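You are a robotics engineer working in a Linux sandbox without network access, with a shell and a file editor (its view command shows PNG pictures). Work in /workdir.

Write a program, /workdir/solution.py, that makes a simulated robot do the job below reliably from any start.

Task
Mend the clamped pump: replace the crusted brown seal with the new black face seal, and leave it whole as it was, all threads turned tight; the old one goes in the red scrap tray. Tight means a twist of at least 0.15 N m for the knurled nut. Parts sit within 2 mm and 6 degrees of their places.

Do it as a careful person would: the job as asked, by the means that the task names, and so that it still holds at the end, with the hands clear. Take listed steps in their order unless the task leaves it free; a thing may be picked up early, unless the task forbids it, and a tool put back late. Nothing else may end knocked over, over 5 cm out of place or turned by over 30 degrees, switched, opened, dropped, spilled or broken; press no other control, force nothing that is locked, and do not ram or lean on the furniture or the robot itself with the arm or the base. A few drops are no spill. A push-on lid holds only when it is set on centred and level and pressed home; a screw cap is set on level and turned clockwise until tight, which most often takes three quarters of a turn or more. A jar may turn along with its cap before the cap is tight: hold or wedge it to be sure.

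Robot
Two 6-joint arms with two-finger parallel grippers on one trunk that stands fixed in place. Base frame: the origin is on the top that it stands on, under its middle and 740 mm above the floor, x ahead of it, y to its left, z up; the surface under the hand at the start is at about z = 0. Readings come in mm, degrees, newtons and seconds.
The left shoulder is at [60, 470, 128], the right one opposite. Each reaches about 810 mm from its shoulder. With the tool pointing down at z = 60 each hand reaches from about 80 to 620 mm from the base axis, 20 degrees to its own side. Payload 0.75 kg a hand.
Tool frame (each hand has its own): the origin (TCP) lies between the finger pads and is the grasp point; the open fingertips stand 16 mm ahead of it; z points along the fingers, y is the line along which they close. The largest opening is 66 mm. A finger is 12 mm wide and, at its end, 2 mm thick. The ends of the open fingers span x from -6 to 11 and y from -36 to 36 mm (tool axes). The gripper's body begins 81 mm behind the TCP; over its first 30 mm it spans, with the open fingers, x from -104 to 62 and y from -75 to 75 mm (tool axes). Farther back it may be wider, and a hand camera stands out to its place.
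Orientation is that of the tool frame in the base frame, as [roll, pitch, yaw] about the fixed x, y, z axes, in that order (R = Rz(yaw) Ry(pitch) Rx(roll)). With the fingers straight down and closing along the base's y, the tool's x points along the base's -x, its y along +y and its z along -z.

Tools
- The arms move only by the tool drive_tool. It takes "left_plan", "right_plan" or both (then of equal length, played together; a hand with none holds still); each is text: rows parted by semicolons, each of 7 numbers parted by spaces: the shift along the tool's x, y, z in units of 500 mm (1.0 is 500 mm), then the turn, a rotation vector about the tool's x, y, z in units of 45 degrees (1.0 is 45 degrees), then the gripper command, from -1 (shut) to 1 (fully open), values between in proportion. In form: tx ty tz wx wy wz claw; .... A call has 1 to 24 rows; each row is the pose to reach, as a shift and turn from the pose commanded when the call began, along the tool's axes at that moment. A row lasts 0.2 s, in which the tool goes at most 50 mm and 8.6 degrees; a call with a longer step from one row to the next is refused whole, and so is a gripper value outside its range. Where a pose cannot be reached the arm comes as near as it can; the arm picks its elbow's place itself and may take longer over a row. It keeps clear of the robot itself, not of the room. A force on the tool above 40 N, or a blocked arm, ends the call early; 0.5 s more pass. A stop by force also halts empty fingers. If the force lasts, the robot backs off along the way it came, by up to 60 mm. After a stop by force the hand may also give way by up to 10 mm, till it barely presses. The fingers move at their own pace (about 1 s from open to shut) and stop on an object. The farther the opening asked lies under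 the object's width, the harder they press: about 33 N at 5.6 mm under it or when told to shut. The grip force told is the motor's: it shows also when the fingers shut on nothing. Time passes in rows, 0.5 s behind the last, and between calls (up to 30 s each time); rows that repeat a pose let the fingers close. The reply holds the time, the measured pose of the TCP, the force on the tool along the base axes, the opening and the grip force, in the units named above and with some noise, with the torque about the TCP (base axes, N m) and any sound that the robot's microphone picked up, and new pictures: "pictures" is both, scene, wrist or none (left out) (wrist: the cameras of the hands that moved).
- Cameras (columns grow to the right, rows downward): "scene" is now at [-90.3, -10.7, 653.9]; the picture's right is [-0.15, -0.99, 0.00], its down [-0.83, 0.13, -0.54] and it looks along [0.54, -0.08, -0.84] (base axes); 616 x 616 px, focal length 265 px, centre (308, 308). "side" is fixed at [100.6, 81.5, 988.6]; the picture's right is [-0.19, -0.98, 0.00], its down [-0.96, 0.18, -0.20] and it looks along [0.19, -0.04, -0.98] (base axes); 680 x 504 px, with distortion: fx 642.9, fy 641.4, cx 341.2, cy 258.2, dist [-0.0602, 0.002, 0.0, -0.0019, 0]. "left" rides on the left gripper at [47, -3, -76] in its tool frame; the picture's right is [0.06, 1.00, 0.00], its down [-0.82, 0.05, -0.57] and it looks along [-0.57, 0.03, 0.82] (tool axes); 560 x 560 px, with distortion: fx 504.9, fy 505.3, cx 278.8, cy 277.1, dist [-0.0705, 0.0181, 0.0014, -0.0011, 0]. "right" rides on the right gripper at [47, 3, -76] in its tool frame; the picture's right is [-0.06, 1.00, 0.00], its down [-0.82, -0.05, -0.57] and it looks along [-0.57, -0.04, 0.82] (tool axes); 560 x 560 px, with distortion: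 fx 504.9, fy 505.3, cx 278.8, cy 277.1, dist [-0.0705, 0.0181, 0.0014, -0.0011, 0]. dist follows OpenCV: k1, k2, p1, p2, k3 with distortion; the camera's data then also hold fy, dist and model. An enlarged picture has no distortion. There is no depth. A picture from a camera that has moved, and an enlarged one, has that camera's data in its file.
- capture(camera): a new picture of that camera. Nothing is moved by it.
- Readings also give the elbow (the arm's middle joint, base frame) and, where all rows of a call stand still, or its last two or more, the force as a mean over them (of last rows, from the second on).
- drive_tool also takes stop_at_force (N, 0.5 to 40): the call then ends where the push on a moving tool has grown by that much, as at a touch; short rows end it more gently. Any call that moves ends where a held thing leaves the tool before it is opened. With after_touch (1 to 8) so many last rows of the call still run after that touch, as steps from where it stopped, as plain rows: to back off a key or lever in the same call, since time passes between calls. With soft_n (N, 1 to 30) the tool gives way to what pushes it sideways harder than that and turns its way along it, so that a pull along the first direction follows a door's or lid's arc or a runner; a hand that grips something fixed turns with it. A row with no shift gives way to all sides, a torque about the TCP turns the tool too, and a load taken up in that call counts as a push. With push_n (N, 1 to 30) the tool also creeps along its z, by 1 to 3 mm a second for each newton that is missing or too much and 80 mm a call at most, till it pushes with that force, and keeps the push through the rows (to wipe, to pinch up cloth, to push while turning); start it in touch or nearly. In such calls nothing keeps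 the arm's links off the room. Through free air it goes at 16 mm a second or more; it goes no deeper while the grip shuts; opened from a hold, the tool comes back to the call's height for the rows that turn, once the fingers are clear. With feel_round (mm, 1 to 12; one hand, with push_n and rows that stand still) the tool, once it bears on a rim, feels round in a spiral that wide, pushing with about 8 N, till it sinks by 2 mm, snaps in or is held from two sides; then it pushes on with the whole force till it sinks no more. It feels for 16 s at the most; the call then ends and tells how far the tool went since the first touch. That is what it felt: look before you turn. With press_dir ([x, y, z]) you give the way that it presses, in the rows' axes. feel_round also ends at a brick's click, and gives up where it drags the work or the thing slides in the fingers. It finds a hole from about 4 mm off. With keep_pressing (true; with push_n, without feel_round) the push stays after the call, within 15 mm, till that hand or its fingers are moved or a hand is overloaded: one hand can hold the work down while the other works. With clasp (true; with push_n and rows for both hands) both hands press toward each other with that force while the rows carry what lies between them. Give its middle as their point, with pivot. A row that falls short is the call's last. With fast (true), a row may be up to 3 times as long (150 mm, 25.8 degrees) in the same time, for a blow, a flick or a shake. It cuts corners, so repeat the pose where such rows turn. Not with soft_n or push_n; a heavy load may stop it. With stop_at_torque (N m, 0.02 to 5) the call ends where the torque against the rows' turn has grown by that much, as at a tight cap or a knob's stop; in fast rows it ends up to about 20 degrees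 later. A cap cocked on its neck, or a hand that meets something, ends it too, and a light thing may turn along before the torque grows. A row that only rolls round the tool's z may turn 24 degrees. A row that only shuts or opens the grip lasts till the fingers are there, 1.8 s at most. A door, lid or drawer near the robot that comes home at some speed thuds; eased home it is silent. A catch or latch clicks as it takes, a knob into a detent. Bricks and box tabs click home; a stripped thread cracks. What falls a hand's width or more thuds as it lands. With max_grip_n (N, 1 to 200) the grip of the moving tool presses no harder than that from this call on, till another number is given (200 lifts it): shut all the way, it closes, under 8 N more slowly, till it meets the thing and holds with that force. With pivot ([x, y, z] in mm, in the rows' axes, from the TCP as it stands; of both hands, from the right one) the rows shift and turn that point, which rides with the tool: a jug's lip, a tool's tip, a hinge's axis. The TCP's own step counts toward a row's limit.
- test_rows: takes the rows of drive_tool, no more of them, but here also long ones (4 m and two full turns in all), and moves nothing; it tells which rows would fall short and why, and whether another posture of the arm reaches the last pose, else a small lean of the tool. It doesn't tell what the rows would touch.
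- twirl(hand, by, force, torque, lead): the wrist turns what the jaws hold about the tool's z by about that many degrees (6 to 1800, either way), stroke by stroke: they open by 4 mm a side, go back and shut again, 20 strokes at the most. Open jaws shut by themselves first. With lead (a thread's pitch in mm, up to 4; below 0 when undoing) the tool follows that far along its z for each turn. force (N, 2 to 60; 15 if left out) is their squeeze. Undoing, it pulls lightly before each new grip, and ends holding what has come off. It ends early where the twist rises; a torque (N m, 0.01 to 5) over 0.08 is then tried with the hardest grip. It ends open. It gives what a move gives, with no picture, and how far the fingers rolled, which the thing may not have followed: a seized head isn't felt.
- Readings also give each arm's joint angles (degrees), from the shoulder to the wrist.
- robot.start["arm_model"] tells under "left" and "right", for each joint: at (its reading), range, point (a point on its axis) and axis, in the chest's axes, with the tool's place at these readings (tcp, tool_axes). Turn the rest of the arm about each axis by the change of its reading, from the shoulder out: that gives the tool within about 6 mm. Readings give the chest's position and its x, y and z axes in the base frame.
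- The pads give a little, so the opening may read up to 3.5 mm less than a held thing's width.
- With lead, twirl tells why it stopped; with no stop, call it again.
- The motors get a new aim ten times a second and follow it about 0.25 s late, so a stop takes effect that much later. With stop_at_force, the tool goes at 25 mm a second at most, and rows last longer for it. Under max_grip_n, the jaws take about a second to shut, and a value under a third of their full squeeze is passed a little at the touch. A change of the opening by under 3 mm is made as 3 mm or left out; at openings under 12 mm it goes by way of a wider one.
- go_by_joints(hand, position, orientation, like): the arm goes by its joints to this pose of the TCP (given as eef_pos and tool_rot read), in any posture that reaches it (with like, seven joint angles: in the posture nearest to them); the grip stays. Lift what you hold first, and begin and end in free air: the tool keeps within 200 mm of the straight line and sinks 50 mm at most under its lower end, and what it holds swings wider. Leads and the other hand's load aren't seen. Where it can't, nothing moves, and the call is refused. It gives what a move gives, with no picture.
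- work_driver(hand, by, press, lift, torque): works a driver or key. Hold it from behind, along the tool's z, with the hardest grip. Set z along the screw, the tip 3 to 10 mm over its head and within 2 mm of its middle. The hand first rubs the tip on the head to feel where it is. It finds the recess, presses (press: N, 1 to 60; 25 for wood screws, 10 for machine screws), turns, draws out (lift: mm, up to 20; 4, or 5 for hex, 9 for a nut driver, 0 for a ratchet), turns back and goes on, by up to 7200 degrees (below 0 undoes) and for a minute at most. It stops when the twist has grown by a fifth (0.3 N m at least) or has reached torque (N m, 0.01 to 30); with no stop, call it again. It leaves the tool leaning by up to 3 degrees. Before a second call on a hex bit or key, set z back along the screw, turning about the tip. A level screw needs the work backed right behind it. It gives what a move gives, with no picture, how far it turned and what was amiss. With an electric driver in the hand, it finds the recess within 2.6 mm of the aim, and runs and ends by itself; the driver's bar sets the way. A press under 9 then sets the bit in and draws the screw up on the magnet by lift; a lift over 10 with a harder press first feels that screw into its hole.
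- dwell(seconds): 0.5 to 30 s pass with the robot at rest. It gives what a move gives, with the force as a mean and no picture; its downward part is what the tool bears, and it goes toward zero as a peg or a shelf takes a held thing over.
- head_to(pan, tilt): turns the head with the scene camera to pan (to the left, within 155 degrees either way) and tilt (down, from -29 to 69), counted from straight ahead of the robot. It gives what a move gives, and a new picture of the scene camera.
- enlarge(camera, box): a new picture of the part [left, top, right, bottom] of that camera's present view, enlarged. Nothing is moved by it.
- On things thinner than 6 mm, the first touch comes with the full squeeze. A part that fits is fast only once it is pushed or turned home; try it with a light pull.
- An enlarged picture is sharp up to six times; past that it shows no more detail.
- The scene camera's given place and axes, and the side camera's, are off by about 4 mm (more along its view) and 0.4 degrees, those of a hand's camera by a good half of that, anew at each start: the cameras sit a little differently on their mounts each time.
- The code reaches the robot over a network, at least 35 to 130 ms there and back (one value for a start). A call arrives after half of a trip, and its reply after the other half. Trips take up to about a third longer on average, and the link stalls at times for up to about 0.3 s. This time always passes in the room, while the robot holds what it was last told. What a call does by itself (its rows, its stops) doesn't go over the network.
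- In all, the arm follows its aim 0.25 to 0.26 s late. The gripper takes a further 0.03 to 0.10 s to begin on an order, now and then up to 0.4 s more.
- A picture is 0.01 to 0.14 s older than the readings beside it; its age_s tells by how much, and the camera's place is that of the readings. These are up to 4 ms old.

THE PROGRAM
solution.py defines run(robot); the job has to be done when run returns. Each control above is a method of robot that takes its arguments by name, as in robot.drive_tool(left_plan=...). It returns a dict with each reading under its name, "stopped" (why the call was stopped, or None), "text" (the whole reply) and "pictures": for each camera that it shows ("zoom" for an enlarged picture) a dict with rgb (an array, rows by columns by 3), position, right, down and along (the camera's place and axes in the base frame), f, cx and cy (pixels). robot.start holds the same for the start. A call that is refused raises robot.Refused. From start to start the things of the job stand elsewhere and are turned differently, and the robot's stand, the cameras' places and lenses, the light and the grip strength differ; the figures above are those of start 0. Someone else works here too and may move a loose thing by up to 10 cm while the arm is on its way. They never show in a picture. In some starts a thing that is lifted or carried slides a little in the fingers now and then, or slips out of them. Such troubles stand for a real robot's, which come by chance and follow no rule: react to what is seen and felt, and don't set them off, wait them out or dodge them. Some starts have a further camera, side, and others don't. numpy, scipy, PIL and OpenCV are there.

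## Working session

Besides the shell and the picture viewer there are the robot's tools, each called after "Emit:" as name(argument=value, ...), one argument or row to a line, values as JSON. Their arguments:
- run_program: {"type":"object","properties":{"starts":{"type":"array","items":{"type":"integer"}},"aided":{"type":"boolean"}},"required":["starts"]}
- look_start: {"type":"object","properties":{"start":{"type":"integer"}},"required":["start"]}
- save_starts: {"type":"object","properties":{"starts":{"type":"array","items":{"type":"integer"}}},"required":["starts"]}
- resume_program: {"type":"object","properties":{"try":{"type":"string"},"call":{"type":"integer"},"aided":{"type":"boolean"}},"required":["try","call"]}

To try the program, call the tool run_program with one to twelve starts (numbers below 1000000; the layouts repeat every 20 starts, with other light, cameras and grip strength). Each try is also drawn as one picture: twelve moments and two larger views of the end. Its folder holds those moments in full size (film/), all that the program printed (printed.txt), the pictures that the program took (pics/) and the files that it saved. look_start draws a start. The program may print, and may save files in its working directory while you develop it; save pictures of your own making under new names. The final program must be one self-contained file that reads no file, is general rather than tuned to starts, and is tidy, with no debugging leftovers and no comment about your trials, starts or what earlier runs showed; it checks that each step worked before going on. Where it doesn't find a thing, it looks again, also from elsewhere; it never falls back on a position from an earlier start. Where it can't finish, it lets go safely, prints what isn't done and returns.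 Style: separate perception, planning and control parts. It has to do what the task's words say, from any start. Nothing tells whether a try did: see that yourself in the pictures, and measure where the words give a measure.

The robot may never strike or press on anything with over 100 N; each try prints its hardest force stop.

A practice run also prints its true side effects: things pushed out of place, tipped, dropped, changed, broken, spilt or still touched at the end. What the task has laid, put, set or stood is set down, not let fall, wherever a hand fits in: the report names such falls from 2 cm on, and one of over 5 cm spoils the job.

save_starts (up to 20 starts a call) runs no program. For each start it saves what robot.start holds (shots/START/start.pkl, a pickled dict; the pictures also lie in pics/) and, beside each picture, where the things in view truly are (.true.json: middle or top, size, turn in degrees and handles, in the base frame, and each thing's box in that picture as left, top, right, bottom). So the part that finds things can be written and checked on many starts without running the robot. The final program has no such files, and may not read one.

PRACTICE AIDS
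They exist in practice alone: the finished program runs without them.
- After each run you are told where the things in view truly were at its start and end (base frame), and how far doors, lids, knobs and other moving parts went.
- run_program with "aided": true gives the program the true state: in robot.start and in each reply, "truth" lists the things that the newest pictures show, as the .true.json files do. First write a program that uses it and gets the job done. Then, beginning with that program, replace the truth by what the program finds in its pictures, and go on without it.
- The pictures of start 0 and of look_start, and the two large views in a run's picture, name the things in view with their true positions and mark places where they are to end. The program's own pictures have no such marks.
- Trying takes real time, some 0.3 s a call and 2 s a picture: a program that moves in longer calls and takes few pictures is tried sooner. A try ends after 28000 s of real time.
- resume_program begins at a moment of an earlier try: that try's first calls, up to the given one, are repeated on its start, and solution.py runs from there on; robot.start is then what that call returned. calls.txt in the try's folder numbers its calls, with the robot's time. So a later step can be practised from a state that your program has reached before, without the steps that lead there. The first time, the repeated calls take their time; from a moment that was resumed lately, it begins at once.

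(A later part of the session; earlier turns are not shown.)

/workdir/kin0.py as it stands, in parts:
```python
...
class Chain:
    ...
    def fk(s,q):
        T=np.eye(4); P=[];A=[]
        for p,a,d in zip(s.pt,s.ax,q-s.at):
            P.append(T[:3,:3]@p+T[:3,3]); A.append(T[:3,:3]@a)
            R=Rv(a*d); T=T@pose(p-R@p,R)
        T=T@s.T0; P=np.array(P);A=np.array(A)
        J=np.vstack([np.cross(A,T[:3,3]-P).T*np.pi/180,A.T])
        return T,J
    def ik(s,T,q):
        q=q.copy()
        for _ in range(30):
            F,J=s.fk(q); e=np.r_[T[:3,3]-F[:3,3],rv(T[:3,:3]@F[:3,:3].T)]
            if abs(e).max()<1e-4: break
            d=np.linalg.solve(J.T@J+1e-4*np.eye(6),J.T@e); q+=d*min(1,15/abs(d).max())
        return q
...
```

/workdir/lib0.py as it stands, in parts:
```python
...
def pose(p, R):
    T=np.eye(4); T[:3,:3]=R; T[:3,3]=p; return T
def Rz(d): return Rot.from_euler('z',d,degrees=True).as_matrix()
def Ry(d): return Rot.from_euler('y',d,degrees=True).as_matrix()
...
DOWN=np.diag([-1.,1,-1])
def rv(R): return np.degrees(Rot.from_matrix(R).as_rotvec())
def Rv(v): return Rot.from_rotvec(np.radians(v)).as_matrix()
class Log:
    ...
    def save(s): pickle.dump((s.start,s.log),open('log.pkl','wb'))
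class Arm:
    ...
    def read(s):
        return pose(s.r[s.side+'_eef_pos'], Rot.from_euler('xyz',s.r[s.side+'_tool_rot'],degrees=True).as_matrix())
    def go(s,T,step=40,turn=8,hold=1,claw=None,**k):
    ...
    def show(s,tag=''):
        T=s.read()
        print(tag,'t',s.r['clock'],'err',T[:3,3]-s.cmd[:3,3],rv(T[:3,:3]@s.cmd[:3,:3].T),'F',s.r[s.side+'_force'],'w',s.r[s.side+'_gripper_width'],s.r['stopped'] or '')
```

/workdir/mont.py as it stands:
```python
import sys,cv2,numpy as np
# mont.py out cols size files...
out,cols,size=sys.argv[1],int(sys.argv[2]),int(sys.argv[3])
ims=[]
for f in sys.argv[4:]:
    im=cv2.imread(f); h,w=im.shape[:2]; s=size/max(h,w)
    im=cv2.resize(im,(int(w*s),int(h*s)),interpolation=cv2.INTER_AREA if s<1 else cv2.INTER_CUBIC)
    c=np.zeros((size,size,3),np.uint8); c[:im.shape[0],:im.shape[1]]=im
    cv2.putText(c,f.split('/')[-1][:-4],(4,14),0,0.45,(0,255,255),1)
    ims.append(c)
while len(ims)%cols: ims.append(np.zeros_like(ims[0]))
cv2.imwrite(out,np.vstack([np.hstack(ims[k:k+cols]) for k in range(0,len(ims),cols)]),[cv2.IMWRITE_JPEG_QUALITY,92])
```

```bash
cd /workdir; cat runs/002_start0/pics/004_zoom.json; echo; cat runs/002_start0/pics/006_zoom.json; echo; cat runs/002_start0/pics/008_zoom.json; echo
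cat lib0.py > solution.py; cat >> solution.py <<'EOF'
def look(A, target, eye, up=(0,0,1)):
    # camera at eye looking at the target
    pass
def run(robot):
    robot=Log(robot)
    L=Arm(robot,'left'); R=Arm(robot,'right')
    L.cmd[:3,:3]=DOWN; R.cmd[:3,:3]=DOWN
    L.go(pose([270,350,290],DOWN))
    p=robot.start['pictures']['right']
    cam=np.linalg.inv(R.read())@pose(p['position'],np.c_[p['right'],p['down'],p['along']])
    print(cam)
    C=np.array([285,-50,80.])
    for yaw,tilt,d in [(0,0,200),(0,-20,220),(0,15,200),(45,0,200),(90,0,200),(90,15,200),(135,0,200),(-45,0,200),(-90,0,210),(-135,0,210)]:
        Rt=Rz(yaw)@DOWN@Ry(tilt)
        Rc=Rt@cam[:3,:3]
        ray=Rc@np.array([0,-0.27,1]); ray/=np.linalg.norm(ray)
        eye=C-ray*d
        T=pose(eye-Rt@cam[:3,3],Rt)
        R.go(T,pictures='wrist'); R.show(f'{yaw} {tilt} {T[:3,3]}')
        print('reach' in R.r['text'], R.r['right_joint angles'])
        r=robot.enlarge(camera='right',box=[110,0,450,340])
    for k in range(3):
        r=robot.go_by_joints(hand='right',position=[285,-100+k,200],orientation=[180,0,180],like=R.r['right_joint angles'])
        print(r['text'])
    robot.save()
EOF
```

```text
{"position": [226.0, -95.4, 361.8], "right": [0.0602, 0.9982, -0.0095], "down": [0.8199, -0.0441, 0.5708], "along": [0.5693, -0.0422, -0.821], "f": 1041.2, "cx": -43.8, "cy": 573.0, "age_s": 0.137}
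{"position": [275.0, 145.4, 361.0], "right": [-0.0574, 0.9983, 0.0114], "down": [0.8209, 0.0407, 0.5696], "along": [0.5681, 0.0421, -0.8218], "f": 621.9, "cx": 355.6, "cy": 196.9, "age_s": 0.11}
{"position": [-74.1, 0.1, 677.4], "right": [0.0005, -1.0, 0.0], "down": [-0.6433, -0.0003, -0.7656], "along": [0.7656, 0.0004, -0.6433], "f": 960.0, "cx": 282.6, "cy": 137.7, "age_s": 0.141}
```

Emit:
run_program(
  starts=[4],
  aided=true,
)

```text
start 4: the program ran to its end; ended at 29 s after 24 calls; force stops 0; side effects: none; picture: runs/005_start4/film.png
truly, at the start (base frame, mm): black face seal middle [323.0, 94.0, 6.0], turned -141.0 degrees; pump housing middle [272.0, -50.0, 105.0], turned -90.0 degrees; pump impeller middle [285.0, -50.0, 96.0], turned -90.0 degrees; knurled nut middle [285.0, -4.0, 118.0], turned -90.0 degrees; knurled nut middle [285.0, -96.0, 118.0], turned -90.0 degrees; scrap top [225.0, -330.0, 4.0], turned -90.0 degrees; leaflet middle [536.0, -167.0, 133.0], turned -94.0 degrees; red scrap tray middle [225.0, -330.0, 14.0], turned -90.0 degrees; hose clip middle [575.0, 510.0, 6.0], turned -20.0 degrees; pipe elbow middle [615.0, 370.0, 24.0], turned -60.0 degrees
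truly, at the end (base frame, mm): black face seal middle [323.0, 94.0, 6.0], turned -141.0 degrees; pump housing middle [272.0, -50.0, 105.0], turned -90.0 degrees; pump impeller middle [285.0, -50.0, 96.0], turned -90.0 degrees; knurled nut middle [285.0, -4.0, 118.0], turned -90.0 degrees; knurled nut middle [285.0, -96.0, 118.0], turned -90.0 degrees; scrap top [225.0, -330.0, 4.0], turned -90.0 degrees; leaflet middle [536.0, -167.0, 133.0], turned -94.0 degrees; red scrap tray middle [225.0, -330.0, 14.0], turned -90.0 degrees; pipe elbow middle [615.0, 370.0, 24.0], turned -60.0 degrees; hose clip middle [575.0, 510.0, 6.0], turned -20.0 degrees
3.8, 25.9, 0.0, 59.9, 0.1, 94.6, 109.0]
-90 0 [286.14 -26.05 201.92] t 22.8 err [-0.34 -0.65  0.78] [-0.5  0.3  0.2] F [-7.3, -14.8, -6.6] w 66.0 
False [63.0, 30.3, 0.0, 51.1, 0.0, 99.1, 152.7]
-135 0 [302.74 -33.87 201.92] t 24.4 err [-7.44  2.77  0.58] [-0.42  0.28 21.7 ] F [-2.2, -3.7, 0.5] w 66.0 
True [61.8, 30.3, 0.0, 51.0, 0.0, 99.1, 175.1]
clock: 26.8
left_eef_pos: [271.1, 347.9, 287.9]
left_tool_rot: [179.2, -0.5, 179.9]
left_force: [2.0, -1.1, 0.6]
left_wrist_torque: [-0.07, -0.04, 0.0]
left_gripper_width: 66.0
left_grasp_force: 0.1
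left_joint angles: [30.4, -20.2, 0.0, 99.2, -0.4, 101.9, 30.2]
left_elbow: [19.0, 494.1, 430.1]
right_eef_pos: [284.5, -97.8, 182.3]
right_tool_rot: [-177.6, -1.4, 179.9]
right_force: [6.1, 11.9, 2.8]
right_wrist_torque: [-0.21, 0.18, 0.0]
right_gripper_width: 66.0
right_grasp_force: 0.0
right_joint angles: [58.9, 17.0, 0.0, 75.9, 0.0, 89.8, 58.9]
right_elbow: [134.9, -346.0, 396.9]
chest position: [0.1, -0.3, 128.1]
chest axes: [[1.0, 0.0, 0.0], [0.0, 1.0, 0.0], [0.0, 0.0, 1.0]]
head pan, tilt: [-18.4, 59.6]
clock: 27.7
left_eef_pos: [271.0, 347.9, 288.0]
left_tool_rot: [179.2, -0.5, 179.9]
left_force: [1.5, -0.9, -0.4]
left_wrist_torque: [-0.03, -0.02, 0.01]
left_gripper_width: 66.0
left_grasp_force: 0.1
left_joint angles: [30.4, -20.2, 0.0, 99.2, -0.4, 101.9, 30.2]
left_elbow: [19.0, 494.1, 430.1]
right_eef_pos: [284.5, -98.0, 182.3]
right_tool_rot: [-177.6, -1.4, 179.9]
right_force: [3.1, 3.7, -1.1]
right_wrist_torque: [0.0, 0.06, -0.02]
right_gripper_width: 66.0
right_grasp_force: 0.1
right_joint angles: [58.9, 17.0, 0.0, 76.0, 0.0, 89.8, 58.9]
right_elbow: [134.9, -346.0, 398.0]
chest position: [0.1, -0.3, 128.1]
chest axes: [[1.0, 0.0, 0.0], [0.0, 1.0, 0.0], [0.0, 0.0, 1.0]]
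head pan, tilt: [-18.4, 59.6]
clock: 28.7
left_eef_pos: [271.0, 347.9, 288.0]
left_tool_rot: [179.2, -0.5, 179.9]
left_force: [1.8, -0.2, -0.2]
left_wrist_torque: [-0.08, -0.03, -0.03]
left_gripper_width: 66.0
left_grasp_force: 0.1
left_joint angles: [30.4, -20.3, 0.0, 99.2, -0.4, 101.9, 30.2]
left_elbow: [19.0, 494.1, 430.1]
right_eef_pos: [284.5, -98.0, 182.6]
right_tool_rot: [-177.7, -1.4, 179.9]
right_force: [0.0, 1.5, -2.0]
right_wrist_torque: [-0.02, 0.09, -0.03]
right_gripper_width: 66.0
right_grasp_force: 0.1
right_joint angles: [58.9, 17.0, 0.0, 76.0, 0.0, 89.8, 58.9]
right_elbow: [134.9, -346.0, 398.0]
chest position: [0.1, -0.3, 128.1]
chest axes: [[1.0, 0.0, 0.0], [0.0, 1.0, 0.0], [0.0, 0.0, 1.0]]
head pan, tilt: [-18.4, 59.6]
```

```bash
cd /workdir; head -26 runs/005_start4/printed.txt; python3 mont.py v/m.jpg 3 560 $(ls runs/005_start4/pics/*_zoom.png | head -9)
```

```text
[[ -0.06  -0.82  -0.57  47.25]
 [  1.    -0.05  -0.03   3.23]
 [  0.    -0.57   0.82 -75.6 ]
 [  0.     0.     0.     1.  ]]
0 0 [264.44 -49.07 192.51] t 3.6 err [-1.54 -4.13  1.79] [-0.7  0.3 -0.3] F [-4.7, -9.7, -3.3] w 66.0 
False [64.0, 21.7, 0.0, 66.5, 0.0, 92.5, 64.3]
0 -20 [214.4  -48.65 194.05] t 5.2 err [  1.3    1.35 -10.35] [-1.79  0.69 -0.24] F [3.0, 11.8, 3.2] w 66.0 
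False [78.2, 15.9, 0.0, 79.4, -19.4, 82.8, 80.2]
0 15 [294.26 -49.07 194.  ] t 7.2 err [-1.16  0.07  1.2 ] [-0.39 -0.1  -0.6 ] F [-8.3, -12.8, -6.3] w 66.0 
False [56.0, 32.4, 0.0, 50.1, 12.7, 105.7, 59.2]
45 0 [269.81 -63.88 192.51] t 9.3 err [  1.69   1.68 -13.31] [-1.97  1.15 -0.79] F [7.3, 13.2, 3.1] w 66.0 
False [62.5, 22.0, 0.0, 69.0, 0.1, 91.3, 18.2]
90 0 [284.07 -70.56 192.51] t 11.5 err [ -0.57   2.16 -12.91] [-2.    1.01 -0.42] F [4.8, 9.0, 0.1] w 66.0 
False [61.0, 21.9, 0.0, 69.0, -0.1, 91.3, -28.6]
90 15 [284.07 -40.74 194.  ] t 12.9 err [ 0.73 -1.86  1.2 ] [-0.1  0.  -0.2] F [-6.9, -16.5, -6.5] w 66.0 
False [64.9, 39.6, 0.0, 37.5, -7.0, 116.5, -27.4]
135 0 [298.88 -65.19 192.51] t 15.0 err [  0.22   1.69 -14.21] [-2.12  1.14 -0.21] F [7.4, 13.7, 3.6] w 66.0 
False [59.6, 24.9, 0.0, 64.6, -0.1, 93.0, -75.2]
-45 0 [271.12 -34.81 192.51] t 20.6 err [ 1.58 -2.29  1.29] [-0.42  0.28 -0.2 ] F [-2.8, -7.5, -1.8] w 66.0 
False [63.8, 25.9, 0.0, 59.9, 0.1, 94.6, 109.0]
-90 0 [286.14 -26.05 201.92] t 22.8 err [-0.34 -0.65  0.78] [-0.5  0.3  0.2] F [-7.3, -14.8, -6.6] w 66.0 
False [63.0, 30.3, 0.0, 51.1, 0.0, 99.1, 152.7]
-135 0 [302.74 -33.87 201.92] t 24.4 err [-7.44  2.77  0.58] [-0.42  0.28 21.7 ] F [-2.2, -3.7, 0.5] w 66.0 
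True [61.8, 30.3, 0.0, 51.0, 0.0, 99.1, 175.1]
clock: 26.8
left_eef_pos: [271.1, 347.9, 287.9]
```

View /workdir/v/m.jpg

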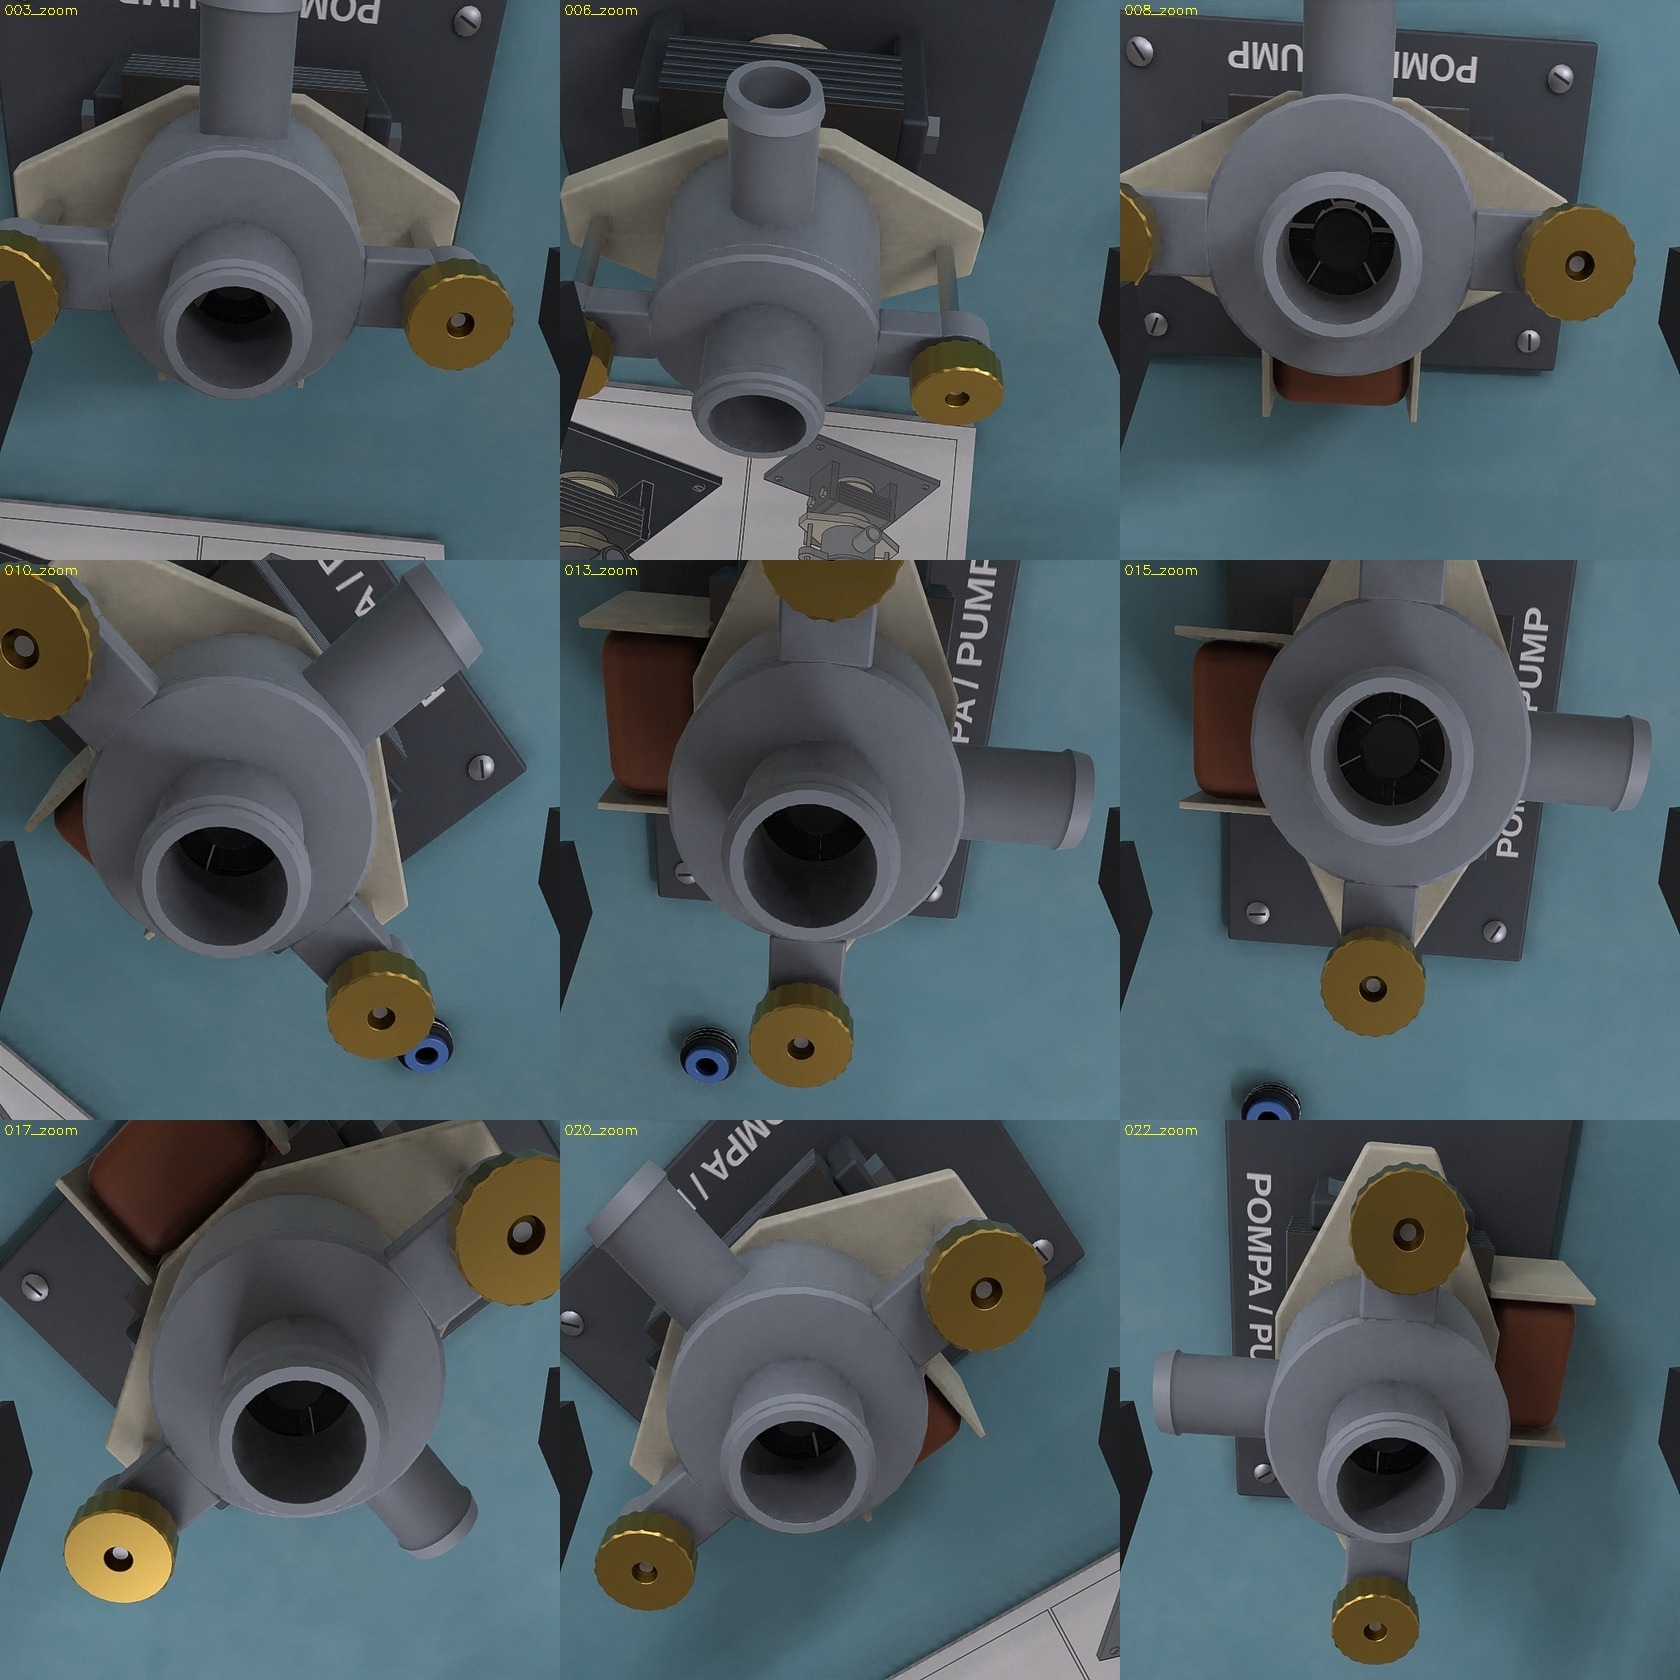

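```bash
cd /workdir; cat lib0.py > solution.py; sed 1d kin0.py >> solution.py; cat >> solution.py <<'EOF'
def run(robot):
    robot=Log(robot)
    out=[]
    rng=np.random.default_rng(1)
    for side,sg in (('left',1),('right',-1)):
        A=Arm(robot,side); C=Chain(robot.start,side)
        for P in ([200,sg*40,230],[230,sg*200,150],[260,sg*260,70]):
            A.r=robot.go_by_joints(hand=side,position=[P[0],P[1],260],orientation=[180,0,180],like=A.r[side+'_joint angles'])
            A.cmd=pose([P[0],P[1],260],DOWN)
            A.go(pose(P,DOWN))
            q0=C.ik(A.cmd,np.array(A.r[side+'_joint angles'])[C.keep])
            amp=np.array([0.8,1.8,1.8,1.5,1.5,1.5])
            for k in range(28):
                ph=(k+1)/14
                tri=lambda x: 2*abs(2*((x-0.25)%1)-1)-1
                q=q0+amp*np.array([tri(ph),tri(ph),-tri(ph),tri(ph),tri(ph),tri(ph)])*(-1)
                A.go(C.fk(q)[0],hold=0)
                out.append((side,P,q,A.r[side+'_joint angles'],A.read(),A.r[side+'_force'],A.r[side+'_wrist_torque'],'reach' in A.r['text']))
        A.go(pose([220,sg*260,120],DOWN),pictures='wrist')
        for c in (0.3,-0.3,-1):
            A.go(A.cmd,claw=c,hold=3,pictures='wrist'); A.show('claw')
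        robot.enlarge(camera=side,box=[180,100,380,300])
        A.go(pose([220,sg*330,260],DOWN),claw=1)
    pickle.dump(out,open('id.pkl','wb'))
    robot.save()
EOF
```

```text
(no output)
```

Emit:
run_program(
  starts=[4,1,11],
  aided=true,
)

```text
start 4: the program ran to its end; ended at 176 s after 192 calls; force stops 0; side effects: none; picture: runs/006_start4/film.png
truly, at the start (base frame, mm): black face seal middle [323.0, 94.0, 6.0], turned -141.0 degrees; pump housing middle [272.0, -50.0, 105.0], turned -90.0 degrees; pump impeller middle [285.0, -50.0, 96.0], turned -90.0 degrees; knurled nut middle [285.0, -4.0, 118.0], turned -90.0 degrees; knurled nut middle [285.0, -96.0, 118.0], turned -90.0 degrees; scrap top [225.0, -330.0, 4.0], turned -90.0 degrees; leaflet middle [536.0, -167.0, 133.0], turned -94.0 degrees; red scrap tray middle [225.0, -330.0, 14.0], turned -90.0 degrees; hose clip middle [575.0, 510.0, 6.0], turned -20.0 degrees; pipe elbow middle [615.0, 370.0, 24.0], turned -60.0 degrees
truly, at the end (base frame, mm): black face seal middle [323.0, 94.0, 6.0], turned -141.0 degrees; pump housing middle [272.0, -50.0, 105.0], turned -90.0 degrees; pump impeller middle [285.0, -50.0, 96.0], turned -90.0 degrees; knurled nut middle [285.0, -4.0, 118.0], turned -90.0 degrees; knurled nut middle [285.0, -96.0, 118.0], turned -90.0 degrees; scrap top [225.0, -330.0, 4.0], turned -90.0 degrees; red scrap tray middle [225.0, -330.0, 14.0], turned -90.0 degrees; leaflet middle [536.0, -167.0, 133.0], turned -94.0 degrees
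claw t 83.7 err [-1.7  3.1 -8.7] [1.4  1.1  0.09] F [1.2, 0.7, -5.1] w 43.0 
claw t 85.3 err [-1.5  2.9 -8.3] [1.4  1.1  0.09] F [2.2, -1.8, -4.6] w 23.0 
claw t 87.2 err [-1.6  3.1 -7.8] [1.3  1.   0.09] F [2.6, -2.4, -2.3] w 0.0 
claw t 171.1 err [-1.4 -3.4 -8.7] [-1.3   1.2   0.11] F [1.2, 3.4, -3.8] w 43.0 
claw t 172.8 err [-1.6 -3.6 -8.2] [-1.4   1.2   0.11] F [0.4, 1.7, -5.5] w 23.0 
claw t 174.6 err [-1.6 -3.3 -7.7] [-1.3   1.2   0.11] F [0.3, -0.9, -4.5] w 0.0

start 1: the program ran to its end; ended at 165 s after 192 calls; force stops 0; side effects: none; picture: runs/006_start1/film.png
truly, at the start (base frame, mm): black face seal middle [212.0, 105.0, 6.0], turned -4.0 degrees; pump housing middle [322.0, -50.0, 105.0], turned -90.0 degrees; pump impeller middle [335.0, -50.0, 96.0], turned -90.0 degrees; knurled nut middle [335.0, -4.0, 118.0], turned -90.0 degrees; knurled nut middle [335.0, -96.0, 118.0], turned -90.0 degrees; scrap top [275.0, -330.0, 4.0], turned -90.0 degrees; red scrap tray middle [275.0, -330.0, 14.0], turned -90.0 degrees; leaflet middle [643.0, -59.0, 133.0], turned -98.0 degrees
truly, at the end (base frame, mm): black face seal middle [212.0, 105.0, 6.0], turned -4.0 degrees; pump housing middle [322.0, -50.0, 105.0], turned -90.0 degrees; pump impeller middle [335.0, -50.0, 96.0], turned -90.0 degrees; knurled nut middle [335.0, -4.0, 118.0], turned -90.0 degrees; knurled nut middle [335.0, -96.0, 118.0], turned -90.0 degrees; scrap top [275.0, -330.0, 4.0], turned -90.0 degrees; red scrap tray middle [275.0, -330.0, 14.0], turned -90.0 degrees
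claw t 77.6 err [-1.5  2.1 -7.9] [ 1.3   1.   -0.01] F [2.5, -3.1, -1.3] w 42.9 
claw t 79.2 err [-1.5  2.  -7.5] [ 1.3   1.   -0.01] F [0.2, -0.4, -4.2] w 23.0 
claw t 80.8 err [-1.3  1.9 -7.2] [ 1.3   1.   -0.01] F [1.1, -0.8, -3.8] w 0.0 
claw t 160.0 err [-1.7 -3.  -9.7] [-1.6   1.2   0.02] F [0.2, 0.7, -5.0] w 42.9 
claw t 161.6 err [-1.4 -2.7 -9.2] [-1.5   1.2   0.02] F [0.4, -1.0, -5.0] w 23.0 
claw t 163.4 err [-1.2 -2.4 -8.8] [-1.4   1.1   0.01] F [2.5, 1.5, -5.5] w 0.0

start 11: the program ran to its end; ended at 167 s after 192 calls; force stops 0; side effects: none; picture: runs/006_start11/film.png
truly, at the start (base frame, mm): black face seal middle [188.0, 148.0, 6.0], turned 140.0 degrees; pump housing middle [322.0, 50.0, 105.0], turned -90.0 degrees; pump impeller middle [335.0, 50.0, 96.0], turned -90.0 degrees; knurled nut middle [335.0, 96.0, 118.0], turned -90.0 degrees; knurled nut middle [335.0, 4.0, 118.0], turned -90.0 degrees; scrap top [275.0, -230.0, 4.0], turned -90.0 degrees; red scrap tray middle [275.0, -230.0, 14.0], turned -90.0 degrees; leaflet middle [511.0, -13.0, 133.0], turned -95.0 degrees
truly, at the end (base frame, mm): black face seal middle [188.0, 148.0, 6.0], turned 140.0 degrees; pump housing middle [322.0, 50.0, 105.0], turned -90.0 degrees; pump impeller middle [335.0, 50.0, 96.0], turned -90.0 degrees; knurled nut middle [335.0, 96.0, 118.0], turned -90.0 degrees; knurled nut middle [335.0, 4.0, 118.0], turned -90.0 degrees; scrap top [275.0, -230.0, 4.0], turned -90.0 degrees; red scrap tray middle [275.0, -230.0, 14.0], turned -90.0 degrees
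claw t 78.1 err [-1.9  4.2 -8.7] [ 1.4   1.2  -0.01] F [0.0, 0.0, -4.1] w 42.9 
claw t 79.7 err [-1.7  4.  -8.3] [ 1.4   1.2  -0.01] F [1.0, -1.5, -4.9] w 23.1 
claw t 81.5 err [-1.5  3.9 -8. ] [ 1.3   1.1  -0.01] F [1.0, -2.5, -2.8] w 0.0 
claw t 161.8 err [-1.4 -1.8 -9.8] [-1.5   1.1  -0.09] F [0.1, 1.6, -6.3] w 42.9 
claw t 163.4 err [-1.4 -1.5 -9.3] [-1.4   1.2  -0.09] F [0.4, 2.5, -5.0] w 23.1 
claw t 165.4 err [-1.3 -1.1 -8.8] [-1.3   1.2  -0.19] F [1.9, 1.3, -3.5] w 0.0
```

```bash
cd /workdir; python3 -c "import matplotlib" ; which gcc; cat > an2.py <<'EOF'
from kin0 import *
img=np.full((6*170,6*280,3),255,np.uint8)
for run,col in (('006_start4',(0,0,255)),('006_start1',(0,150,0)),('006_start11',(255,0,0))):
    s,l=pickle.load(open(f'runs/{run}/log.pkl','rb')); out=pickle.load(open(f'runs/{run}/id.pkl','rb'))
    for b in range(6):
        blk=out[b*28:(b+1)*28]; side=blk[0][0]; C=Chain(s,side)
        qc=np.array([o[2] for o in blk]); q=[]
        for o in blk:
            qq=np.array(o[3])[C.keep]; F,J=C.fk(qq); T=o[4]
            e=np.r_[T[:3,3]-F[:3,3],rv(T[:3,:3]@F[:3,:3].T),np.zeros(6)]
            W=np.r_[[1/0.05]*3,[1/0.03]*3,[1/0.04]*6]
            q.append(qq+np.linalg.lstsq(np.vstack([J,np.eye(6)])*W[:,None],e*W,rcond=None)[0])
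        q=np.array(q); e=qc-q; q0=qc.mean(0)
        print(run,side,blk[0][1],'mid',(e[4:].max(0)+e[4:].min(0))/2,'half',(e[4:].max(0)-e[4:].min(0))/2, any(o[7] for o in blk))
        for j in range(6):
            sc=[100,30,30,50,50,50][j]
            pts=np.c_[j*280+140+(qc[:,j]-q0[j])*sc*1.5,b*170+85-(q[:,j]-q0[j])*sc].astype(np.int32)
            cv2.polylines(img,[pts],False,col,1,cv2.LINE_AA)
            cv2.drawMarker(img,(j*280+140,b*170+85),(0,0,0))
cv2.imwrite('v/p.png',img)
EOF
python3 an2.py
```

```text
006_start4 left [200, 40, 230] mid [-0.04 -1.26 -0.35  0.03 -0.1  -0.03] half [0.23 1.29 0.66 0.4  0.46 0.4 ] False
006_start4 left [230, 200, 150] mid [-0.06 -0.82 -0.26 -0.02 -0.17  0.03] half [0.26 1.   0.59 0.49 0.41 0.4 ] False
006_start4 left [260, 260, 70] mid [-0.   -0.8  -0.32 -0.05 -0.01  0.06] half [0.25 0.99 0.66 0.41 0.57 0.3 ] False
006_start4 right [200, -40, 230] mid [ 0.02 -1.24 -0.4  -0.02 -0.01 -0.02] half [0.24 1.32 0.8  0.36 0.66 0.46] False
006_start4 right [230, -200, 150] mid [ 0.   -0.88 -0.3   0.01 -0.07 -0.05] half [0.29 0.97 0.64 0.48 0.51 0.36] False
006_start4 right [260, -260, 70] mid [-0.07 -0.84 -0.19  0.02 -0.08 -0.05] half [0.36 1.1  0.72 0.35 0.57 0.54] False
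006_start1 left [200, 40, 230] mid [-0.02 -1.33 -0.29  0.05 -0.05 -0.07] half [0.19 1.16 0.62 0.37 0.51 0.38] False
006_start1 left [230, 200, 150] mid [ 0.07 -0.83 -0.36 -0.01  0.07  0.13] half [0.2  0.87 0.55 0.35 0.45 0.42] False
006_start1 left [260, 260, 70] mid [ 0.01 -0.84 -0.26  0.07 -0.03 -0.01] half [0.3  0.98 0.64 0.37 0.59 0.48] False
006_start1 right [200, -40, 230] mid [-0.02 -1.25 -0.45 -0.06  0.03 -0.03] half [0.28 1.34 0.81 0.4  0.61 0.45] False
006_start1 right [230, -200, 150] mid [ 0.03 -0.85 -0.43 -0.09  0.09  0.09] half [0.24 1.1  0.65 0.37 0.48 0.36] False
006_start1 right [260, -260, 70] mid [-0.07 -0.71 -0.33 -0.11  0.03  0.01] half [0.3  1.   0.62 0.34 0.47 0.4 ] False
006_start11 left [200, 40, 230] mid [ 0.04 -1.39 -0.39 -0.07 -0.07  0.02] half [0.17 1.12 0.57 0.42 0.44 0.44] False
006_start11 left [230, 200, 150] mid [ 0.06 -0.73 -0.41 -0.02  0.1   0.07] half [0.27 0.99 0.59 0.35 0.43 0.33] False
006_start11 left [260, 260, 70] mid [ 0.05 -0.72 -0.34 -0.04  0.02  0.04] half [0.31 0.9  0.65 0.39 0.55 0.46] False
006_start11 right [200, -40, 230] mid [-0.05 -1.43 -0.34 -0.08 -0.03 -0.02] half [0.28 1.32 0.75 0.32 0.53 0.49] False
006_start11 right [230, -200, 150] mid [ 0.02 -0.91 -0.28  0.06 -0.07  0.04] half [0.25 1.09 0.68 0.26 0.56 0.38] False
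006_start11 right [260, -260, 70] mid [-0.01 -0.75 -0.33  0.06  0.02 -0.01] half [0.24 1.08 0.69 0.41 0.54 0.28] FalseTraceback (most recent call last):
  File "<string>", line 1, in <module>
    import matplotlib
ModuleNotFoundError: No module named 'matplotlib'
which: no gcc in (/usr/local/sbin:/usr/local/bin:/usr/sbin:/usr/bin:/sbin:/bin)
```

View /workdir/v/p.png

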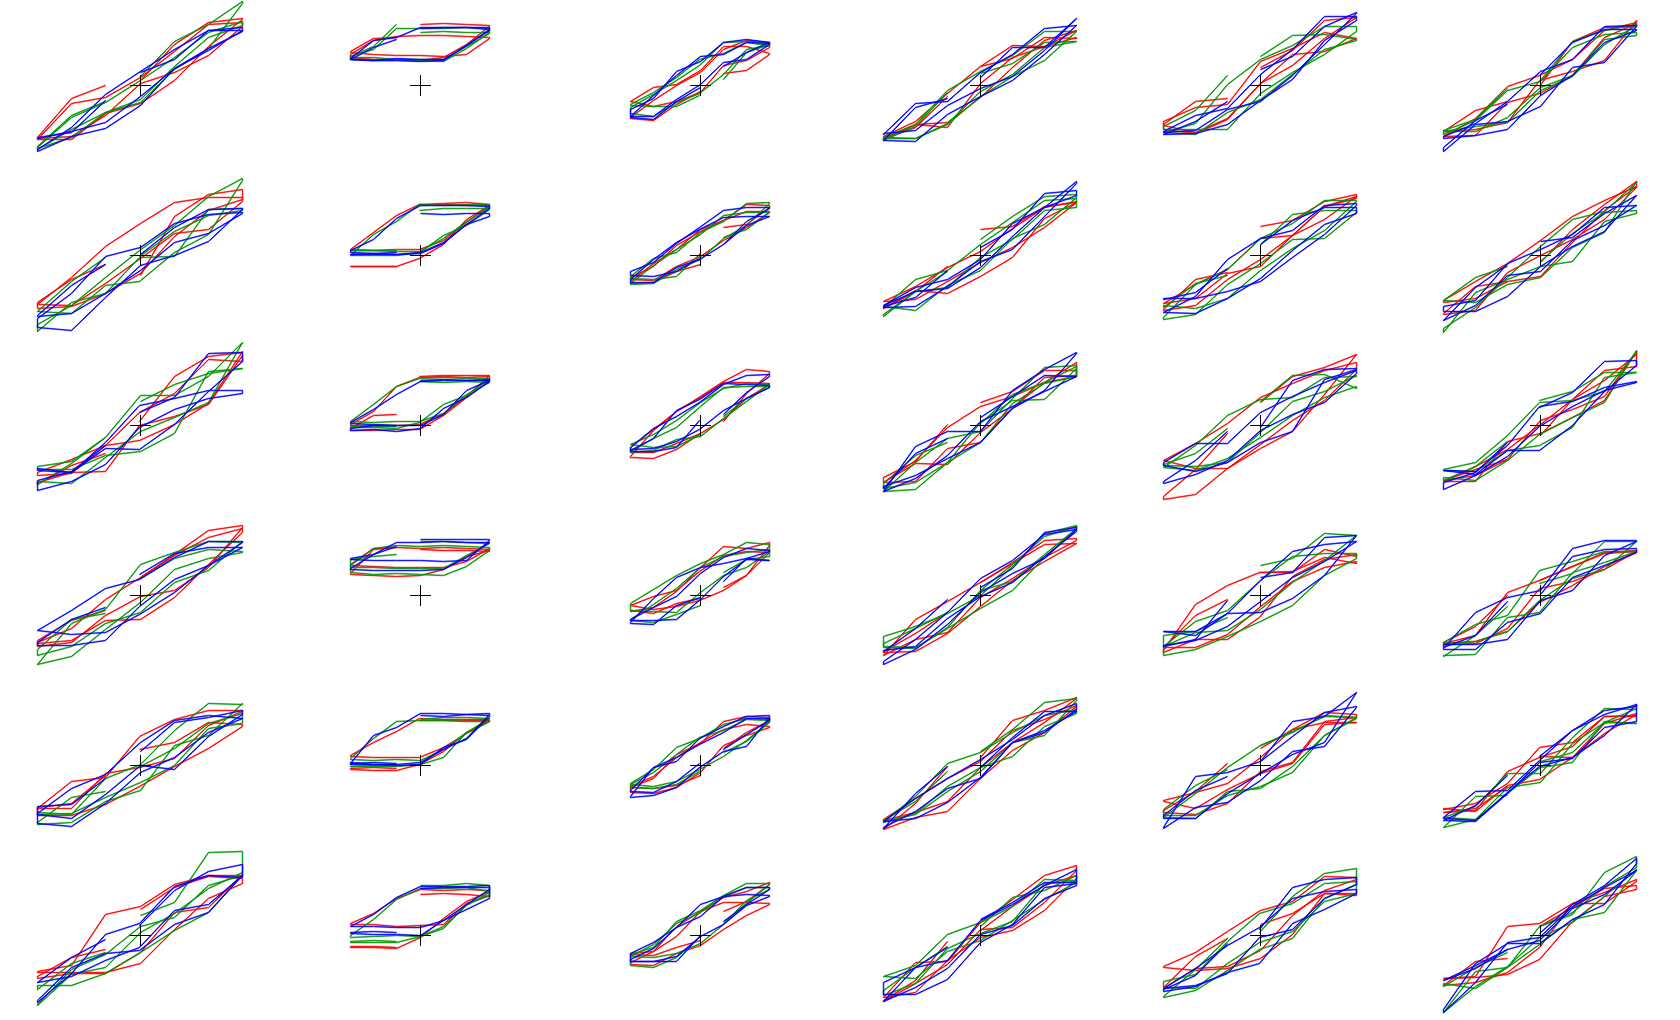

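```bash
cd /workdir; cat > ba0.py <<'EOF'
from lib0 import *
import json
from scipy.optimize import least_squares
obs={
'003':(0,0,{'n+':(460,319),'in':(234,338),'s-+':(467,20),'f-+e':(459,200),'f--e':(16,171),'f--c':(190,93),'f++e':(457,262)}),
'006':(560,0,{'n+':(957,398),'in':(758,423),'sp':(775,90),'f-+e':(982,225),'f--e':(562,192),'f-+c':(832,143),'f++e':(973,273),'st+':(946,250),'st-':(601,218)}),
'008':(1120,0,{'n+':(1578,263),'in':(1338,259),'s-+':(1560,79),'s--':(1139,51),'s++':(1528,341),'s+-':(1156,323),'p-+':(1597,43),'p++':(1555,370),'f-+c':(1410,98),'f-+e':(1566,202),'b+':(1416,421),'b-':(1266,416)}),
'010':(0,560,{'n-':(21,646),'n+':(380,1018),'in':(222,888),'s-+':(481,767),'p-+':(525,769),'f-+e':(408,905),'b+':(148,938),'b-':(27,829)}),
'013':(560,560,{'n+':(801,1049),'in':(811,873),'s++':(687,873),'p++':(658,895),'p-+':(956,917),'b-':(581,623),'b+':(599,805),'f--c':(958,700),'f+-c':(695,680)}),
'015':(1120,560,{'n+':(1373,987),'in':(1391,759),'s++':(1258,913),'s-+':(1494,931),'p++':(1229,938),'p-+':(1520,960),'b-':(1176,630),'b+':(1180,803)}),
'017':(0,1120,{'n+':(119,1558),'n-':(525,1233),'in':(299,1442),'s++':(35,1287),'f++e':(107,1447),'b+':(57,1182),'f+-e':(494,1124)}),
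'020':(560,1120,{'n+':(986,1293),'n-':(645,1572),'in':(798,1472),'s--':(572,1323),'p++':(1084,1252),'f-+e':(948,1170),'f--e':(631,1467),'f-+c':(762,1220),'b+':(984,1435)}),
'022':(1120,1120,{'n+':(1408,1233),'n-':(1375,1629),'in':(1389,1490),'s--':(1264,1474),'p--':(1238,1494),'p+-':(1506,1508),'f-+e':(1372,1144),'f++e':(1435,1148),'b+':(1595,1301),'b-':(1564,1444),'f++c':(1499,1335)}),
}
names=dict(px0=-55,px1=50,py=72,pz=5,sx0=-45,sx1=40,sy=62,sz=7,fex=8,fey=54,fcx=28,fcy=10,spz=92,bx=50,by=22,bz=55)
keys=list(names)
def pt(n,d):
    s=lambda c:1 if c=='+' else -1
    if n=='in': return [0,0,136]
    if n=='sp': return [-54,0,d['spz']]
    if n[:2]=='st': return [0,46*s(n[2]),74]
    if n[0]=='n': return [0,46*s(n[1]),124]
    if n[0]=='s': return [d['sx1'] if n[1]=='+' else d['sx0'],d['sy']*s(n[2]),d['sz']]
    if n[0]=='p': return [d['px1'] if n[1]=='+' else d['px0'],d['py']*s(n[2]),d['pz']]
    if n[0]=='f': return [d['f'+n[3]+'x']*s(n[1]),d['f'+n[3]+'y']*s(n[2]),74]
    if n[0]=='b': return [d['bx'],d['by']*s(n[1]),d['bz']]
cams={k:json.load(open(f'runs/005_start4/pics/{k}_zoom.json')) for k in obs}
def T0(c): return pose(np.array(c['position'])-[285,-50,0],np.c_[c['right'],c['down'],c['along']])
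def res(x):
    d=dict(zip(keys,x)); r=[]
    for i,(k,(ox,oy,o)) in enumerate(obs.items()):
        c=cams[k]; e=x[len(keys)+6*i:][:6]; T=T0(c); R=Rv(e[3:])@T[:3,:3]; p=T[:3,3]+e[:3]
        for n,uv in o.items():
            q=R.T@(np.array(pt(n,d))-p); r+=[c['f']*q[0]/q[2]+c['cx']-uv[0]+ox,c['f']*q[1]/q[2]+c['cy']-uv[1]+oy]
    return np.array(r)
S=least_squares(res,np.r_[list(names.values()),np.zeros(54)],loss='soft_l1')
print({k:round(float(v),1) for k,v in zip(keys,S.x)},np.median(abs(S.fun)),abs(S.fun).max())
E=S.x[len(keys):].reshape(-1,6); print(E)
out={}
for e,k in zip(E,obs):
    T=T0(cams[k]); out[f'runs/005_start4/pics/{k}_zoom']=pose(T[:3,3]+e[:3],Rv(e[3:])@T[:3,:3])
pickle.dump(out,open('poses0.pkl','wb'))
EOF
python3 ba0.py
python3 mont.py v/m.jpg 3 560 $(ls runs/006_start4/pics/*_right.png | tail -4 | sed -n '1p;4p') $(ls runs/006_start4/pics/*_zoom.png | tail -1)
```

```text
{'px0': -49.1, 'px1': 54.1, 'py': 73.7, 'pz': 7.4, 'sx0': -38.7, 'sx1': 43.8, 'sy': 63.6, 'sz': 8.4, 'fex': 7.7, 'fey': 54.5, 'fcx': 28.6, 'fcy': 13.8, 'spz': 94.0, 'bx': 55.5, 'by': 20.9, 'bz': 62.6} 0.5256232119683375 14.174087205567275
[[ -5.62  -1.14   2.48   1.73  -2.31   7.73]
 [ -9.24  -0.02   1.88  -0.85  -2.22   8.45]
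 [ -4.05  -1.13   0.3    3.5   -2.27   7.12]
 [ -0.23   1.06   0.48   2.09  -2.07   8.09]
 [  1.74   5.02   0.96   2.37  -1.88   8.15]
 [  1.35   7.44   0.85   1.78   0.15   7.85]
 [ -1.83  11.85   3.53   1.65  -1.96   8.09]
 [-10.64   0.41   2.29   1.62  -2.44   7.58]
 [-13.25   5.21   3.16   1.33  -2.23   7.86]]
```

View /workdir/v/m.jpg

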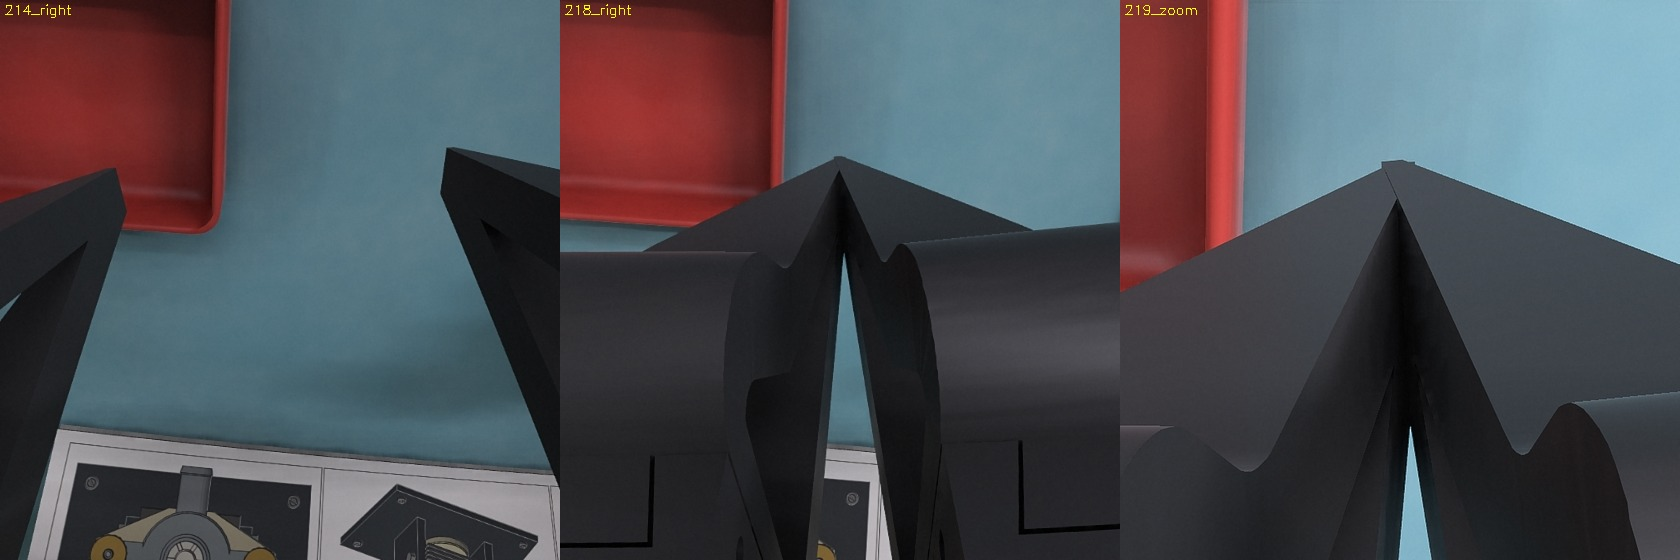

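```bash
cd /workdir; ls runs/006_start4/pics/ | tr '\n' ' '; python3 mont.py v/m.jpg 3 560 runs/006_start4/pics/21[56]_right.png runs/006_start4/pics/217_right.png runs/006_start1/pics/*_left.png 2>&1 | tail -1; python3 - <<'EOF'
import glob,cv2,numpy as np
f=sorted(glob.glob('runs/006_start4/pics/*_right.png'))[-3:-1]+sorted(glob.glob('runs/006_start4/pics/*_left.png'))[-2:-1]
print(f)
ims=[(255*(cv2.imread(x)/255.)**0.6).astype(np.uint8) for x in f]
cv2.imwrite('v/m.jpg',np.hstack(ims))
EOF
```

```text
000_left.json 000_left.png 000_right.json 000_right.png 000_scene.json 000_scene.png 000_side.json 000_side.png 105_left.json 105_left.png 107_left.json 107_left.png 108_left.json 108_left.png 109_left.json 109_left.png 111_zoom.json 111_zoom.png 214_right.json 214_right.png 216_right.json 216_right.png 217_right.json 217_right.png 218_right.json 218_right.png 219_zoom.json 219_zoom.png ['runs/006_start4/pics/216_right.png', 'runs/006_start4/pics/217_right.png', 'runs/006_start4/pics/108_left.png']
```

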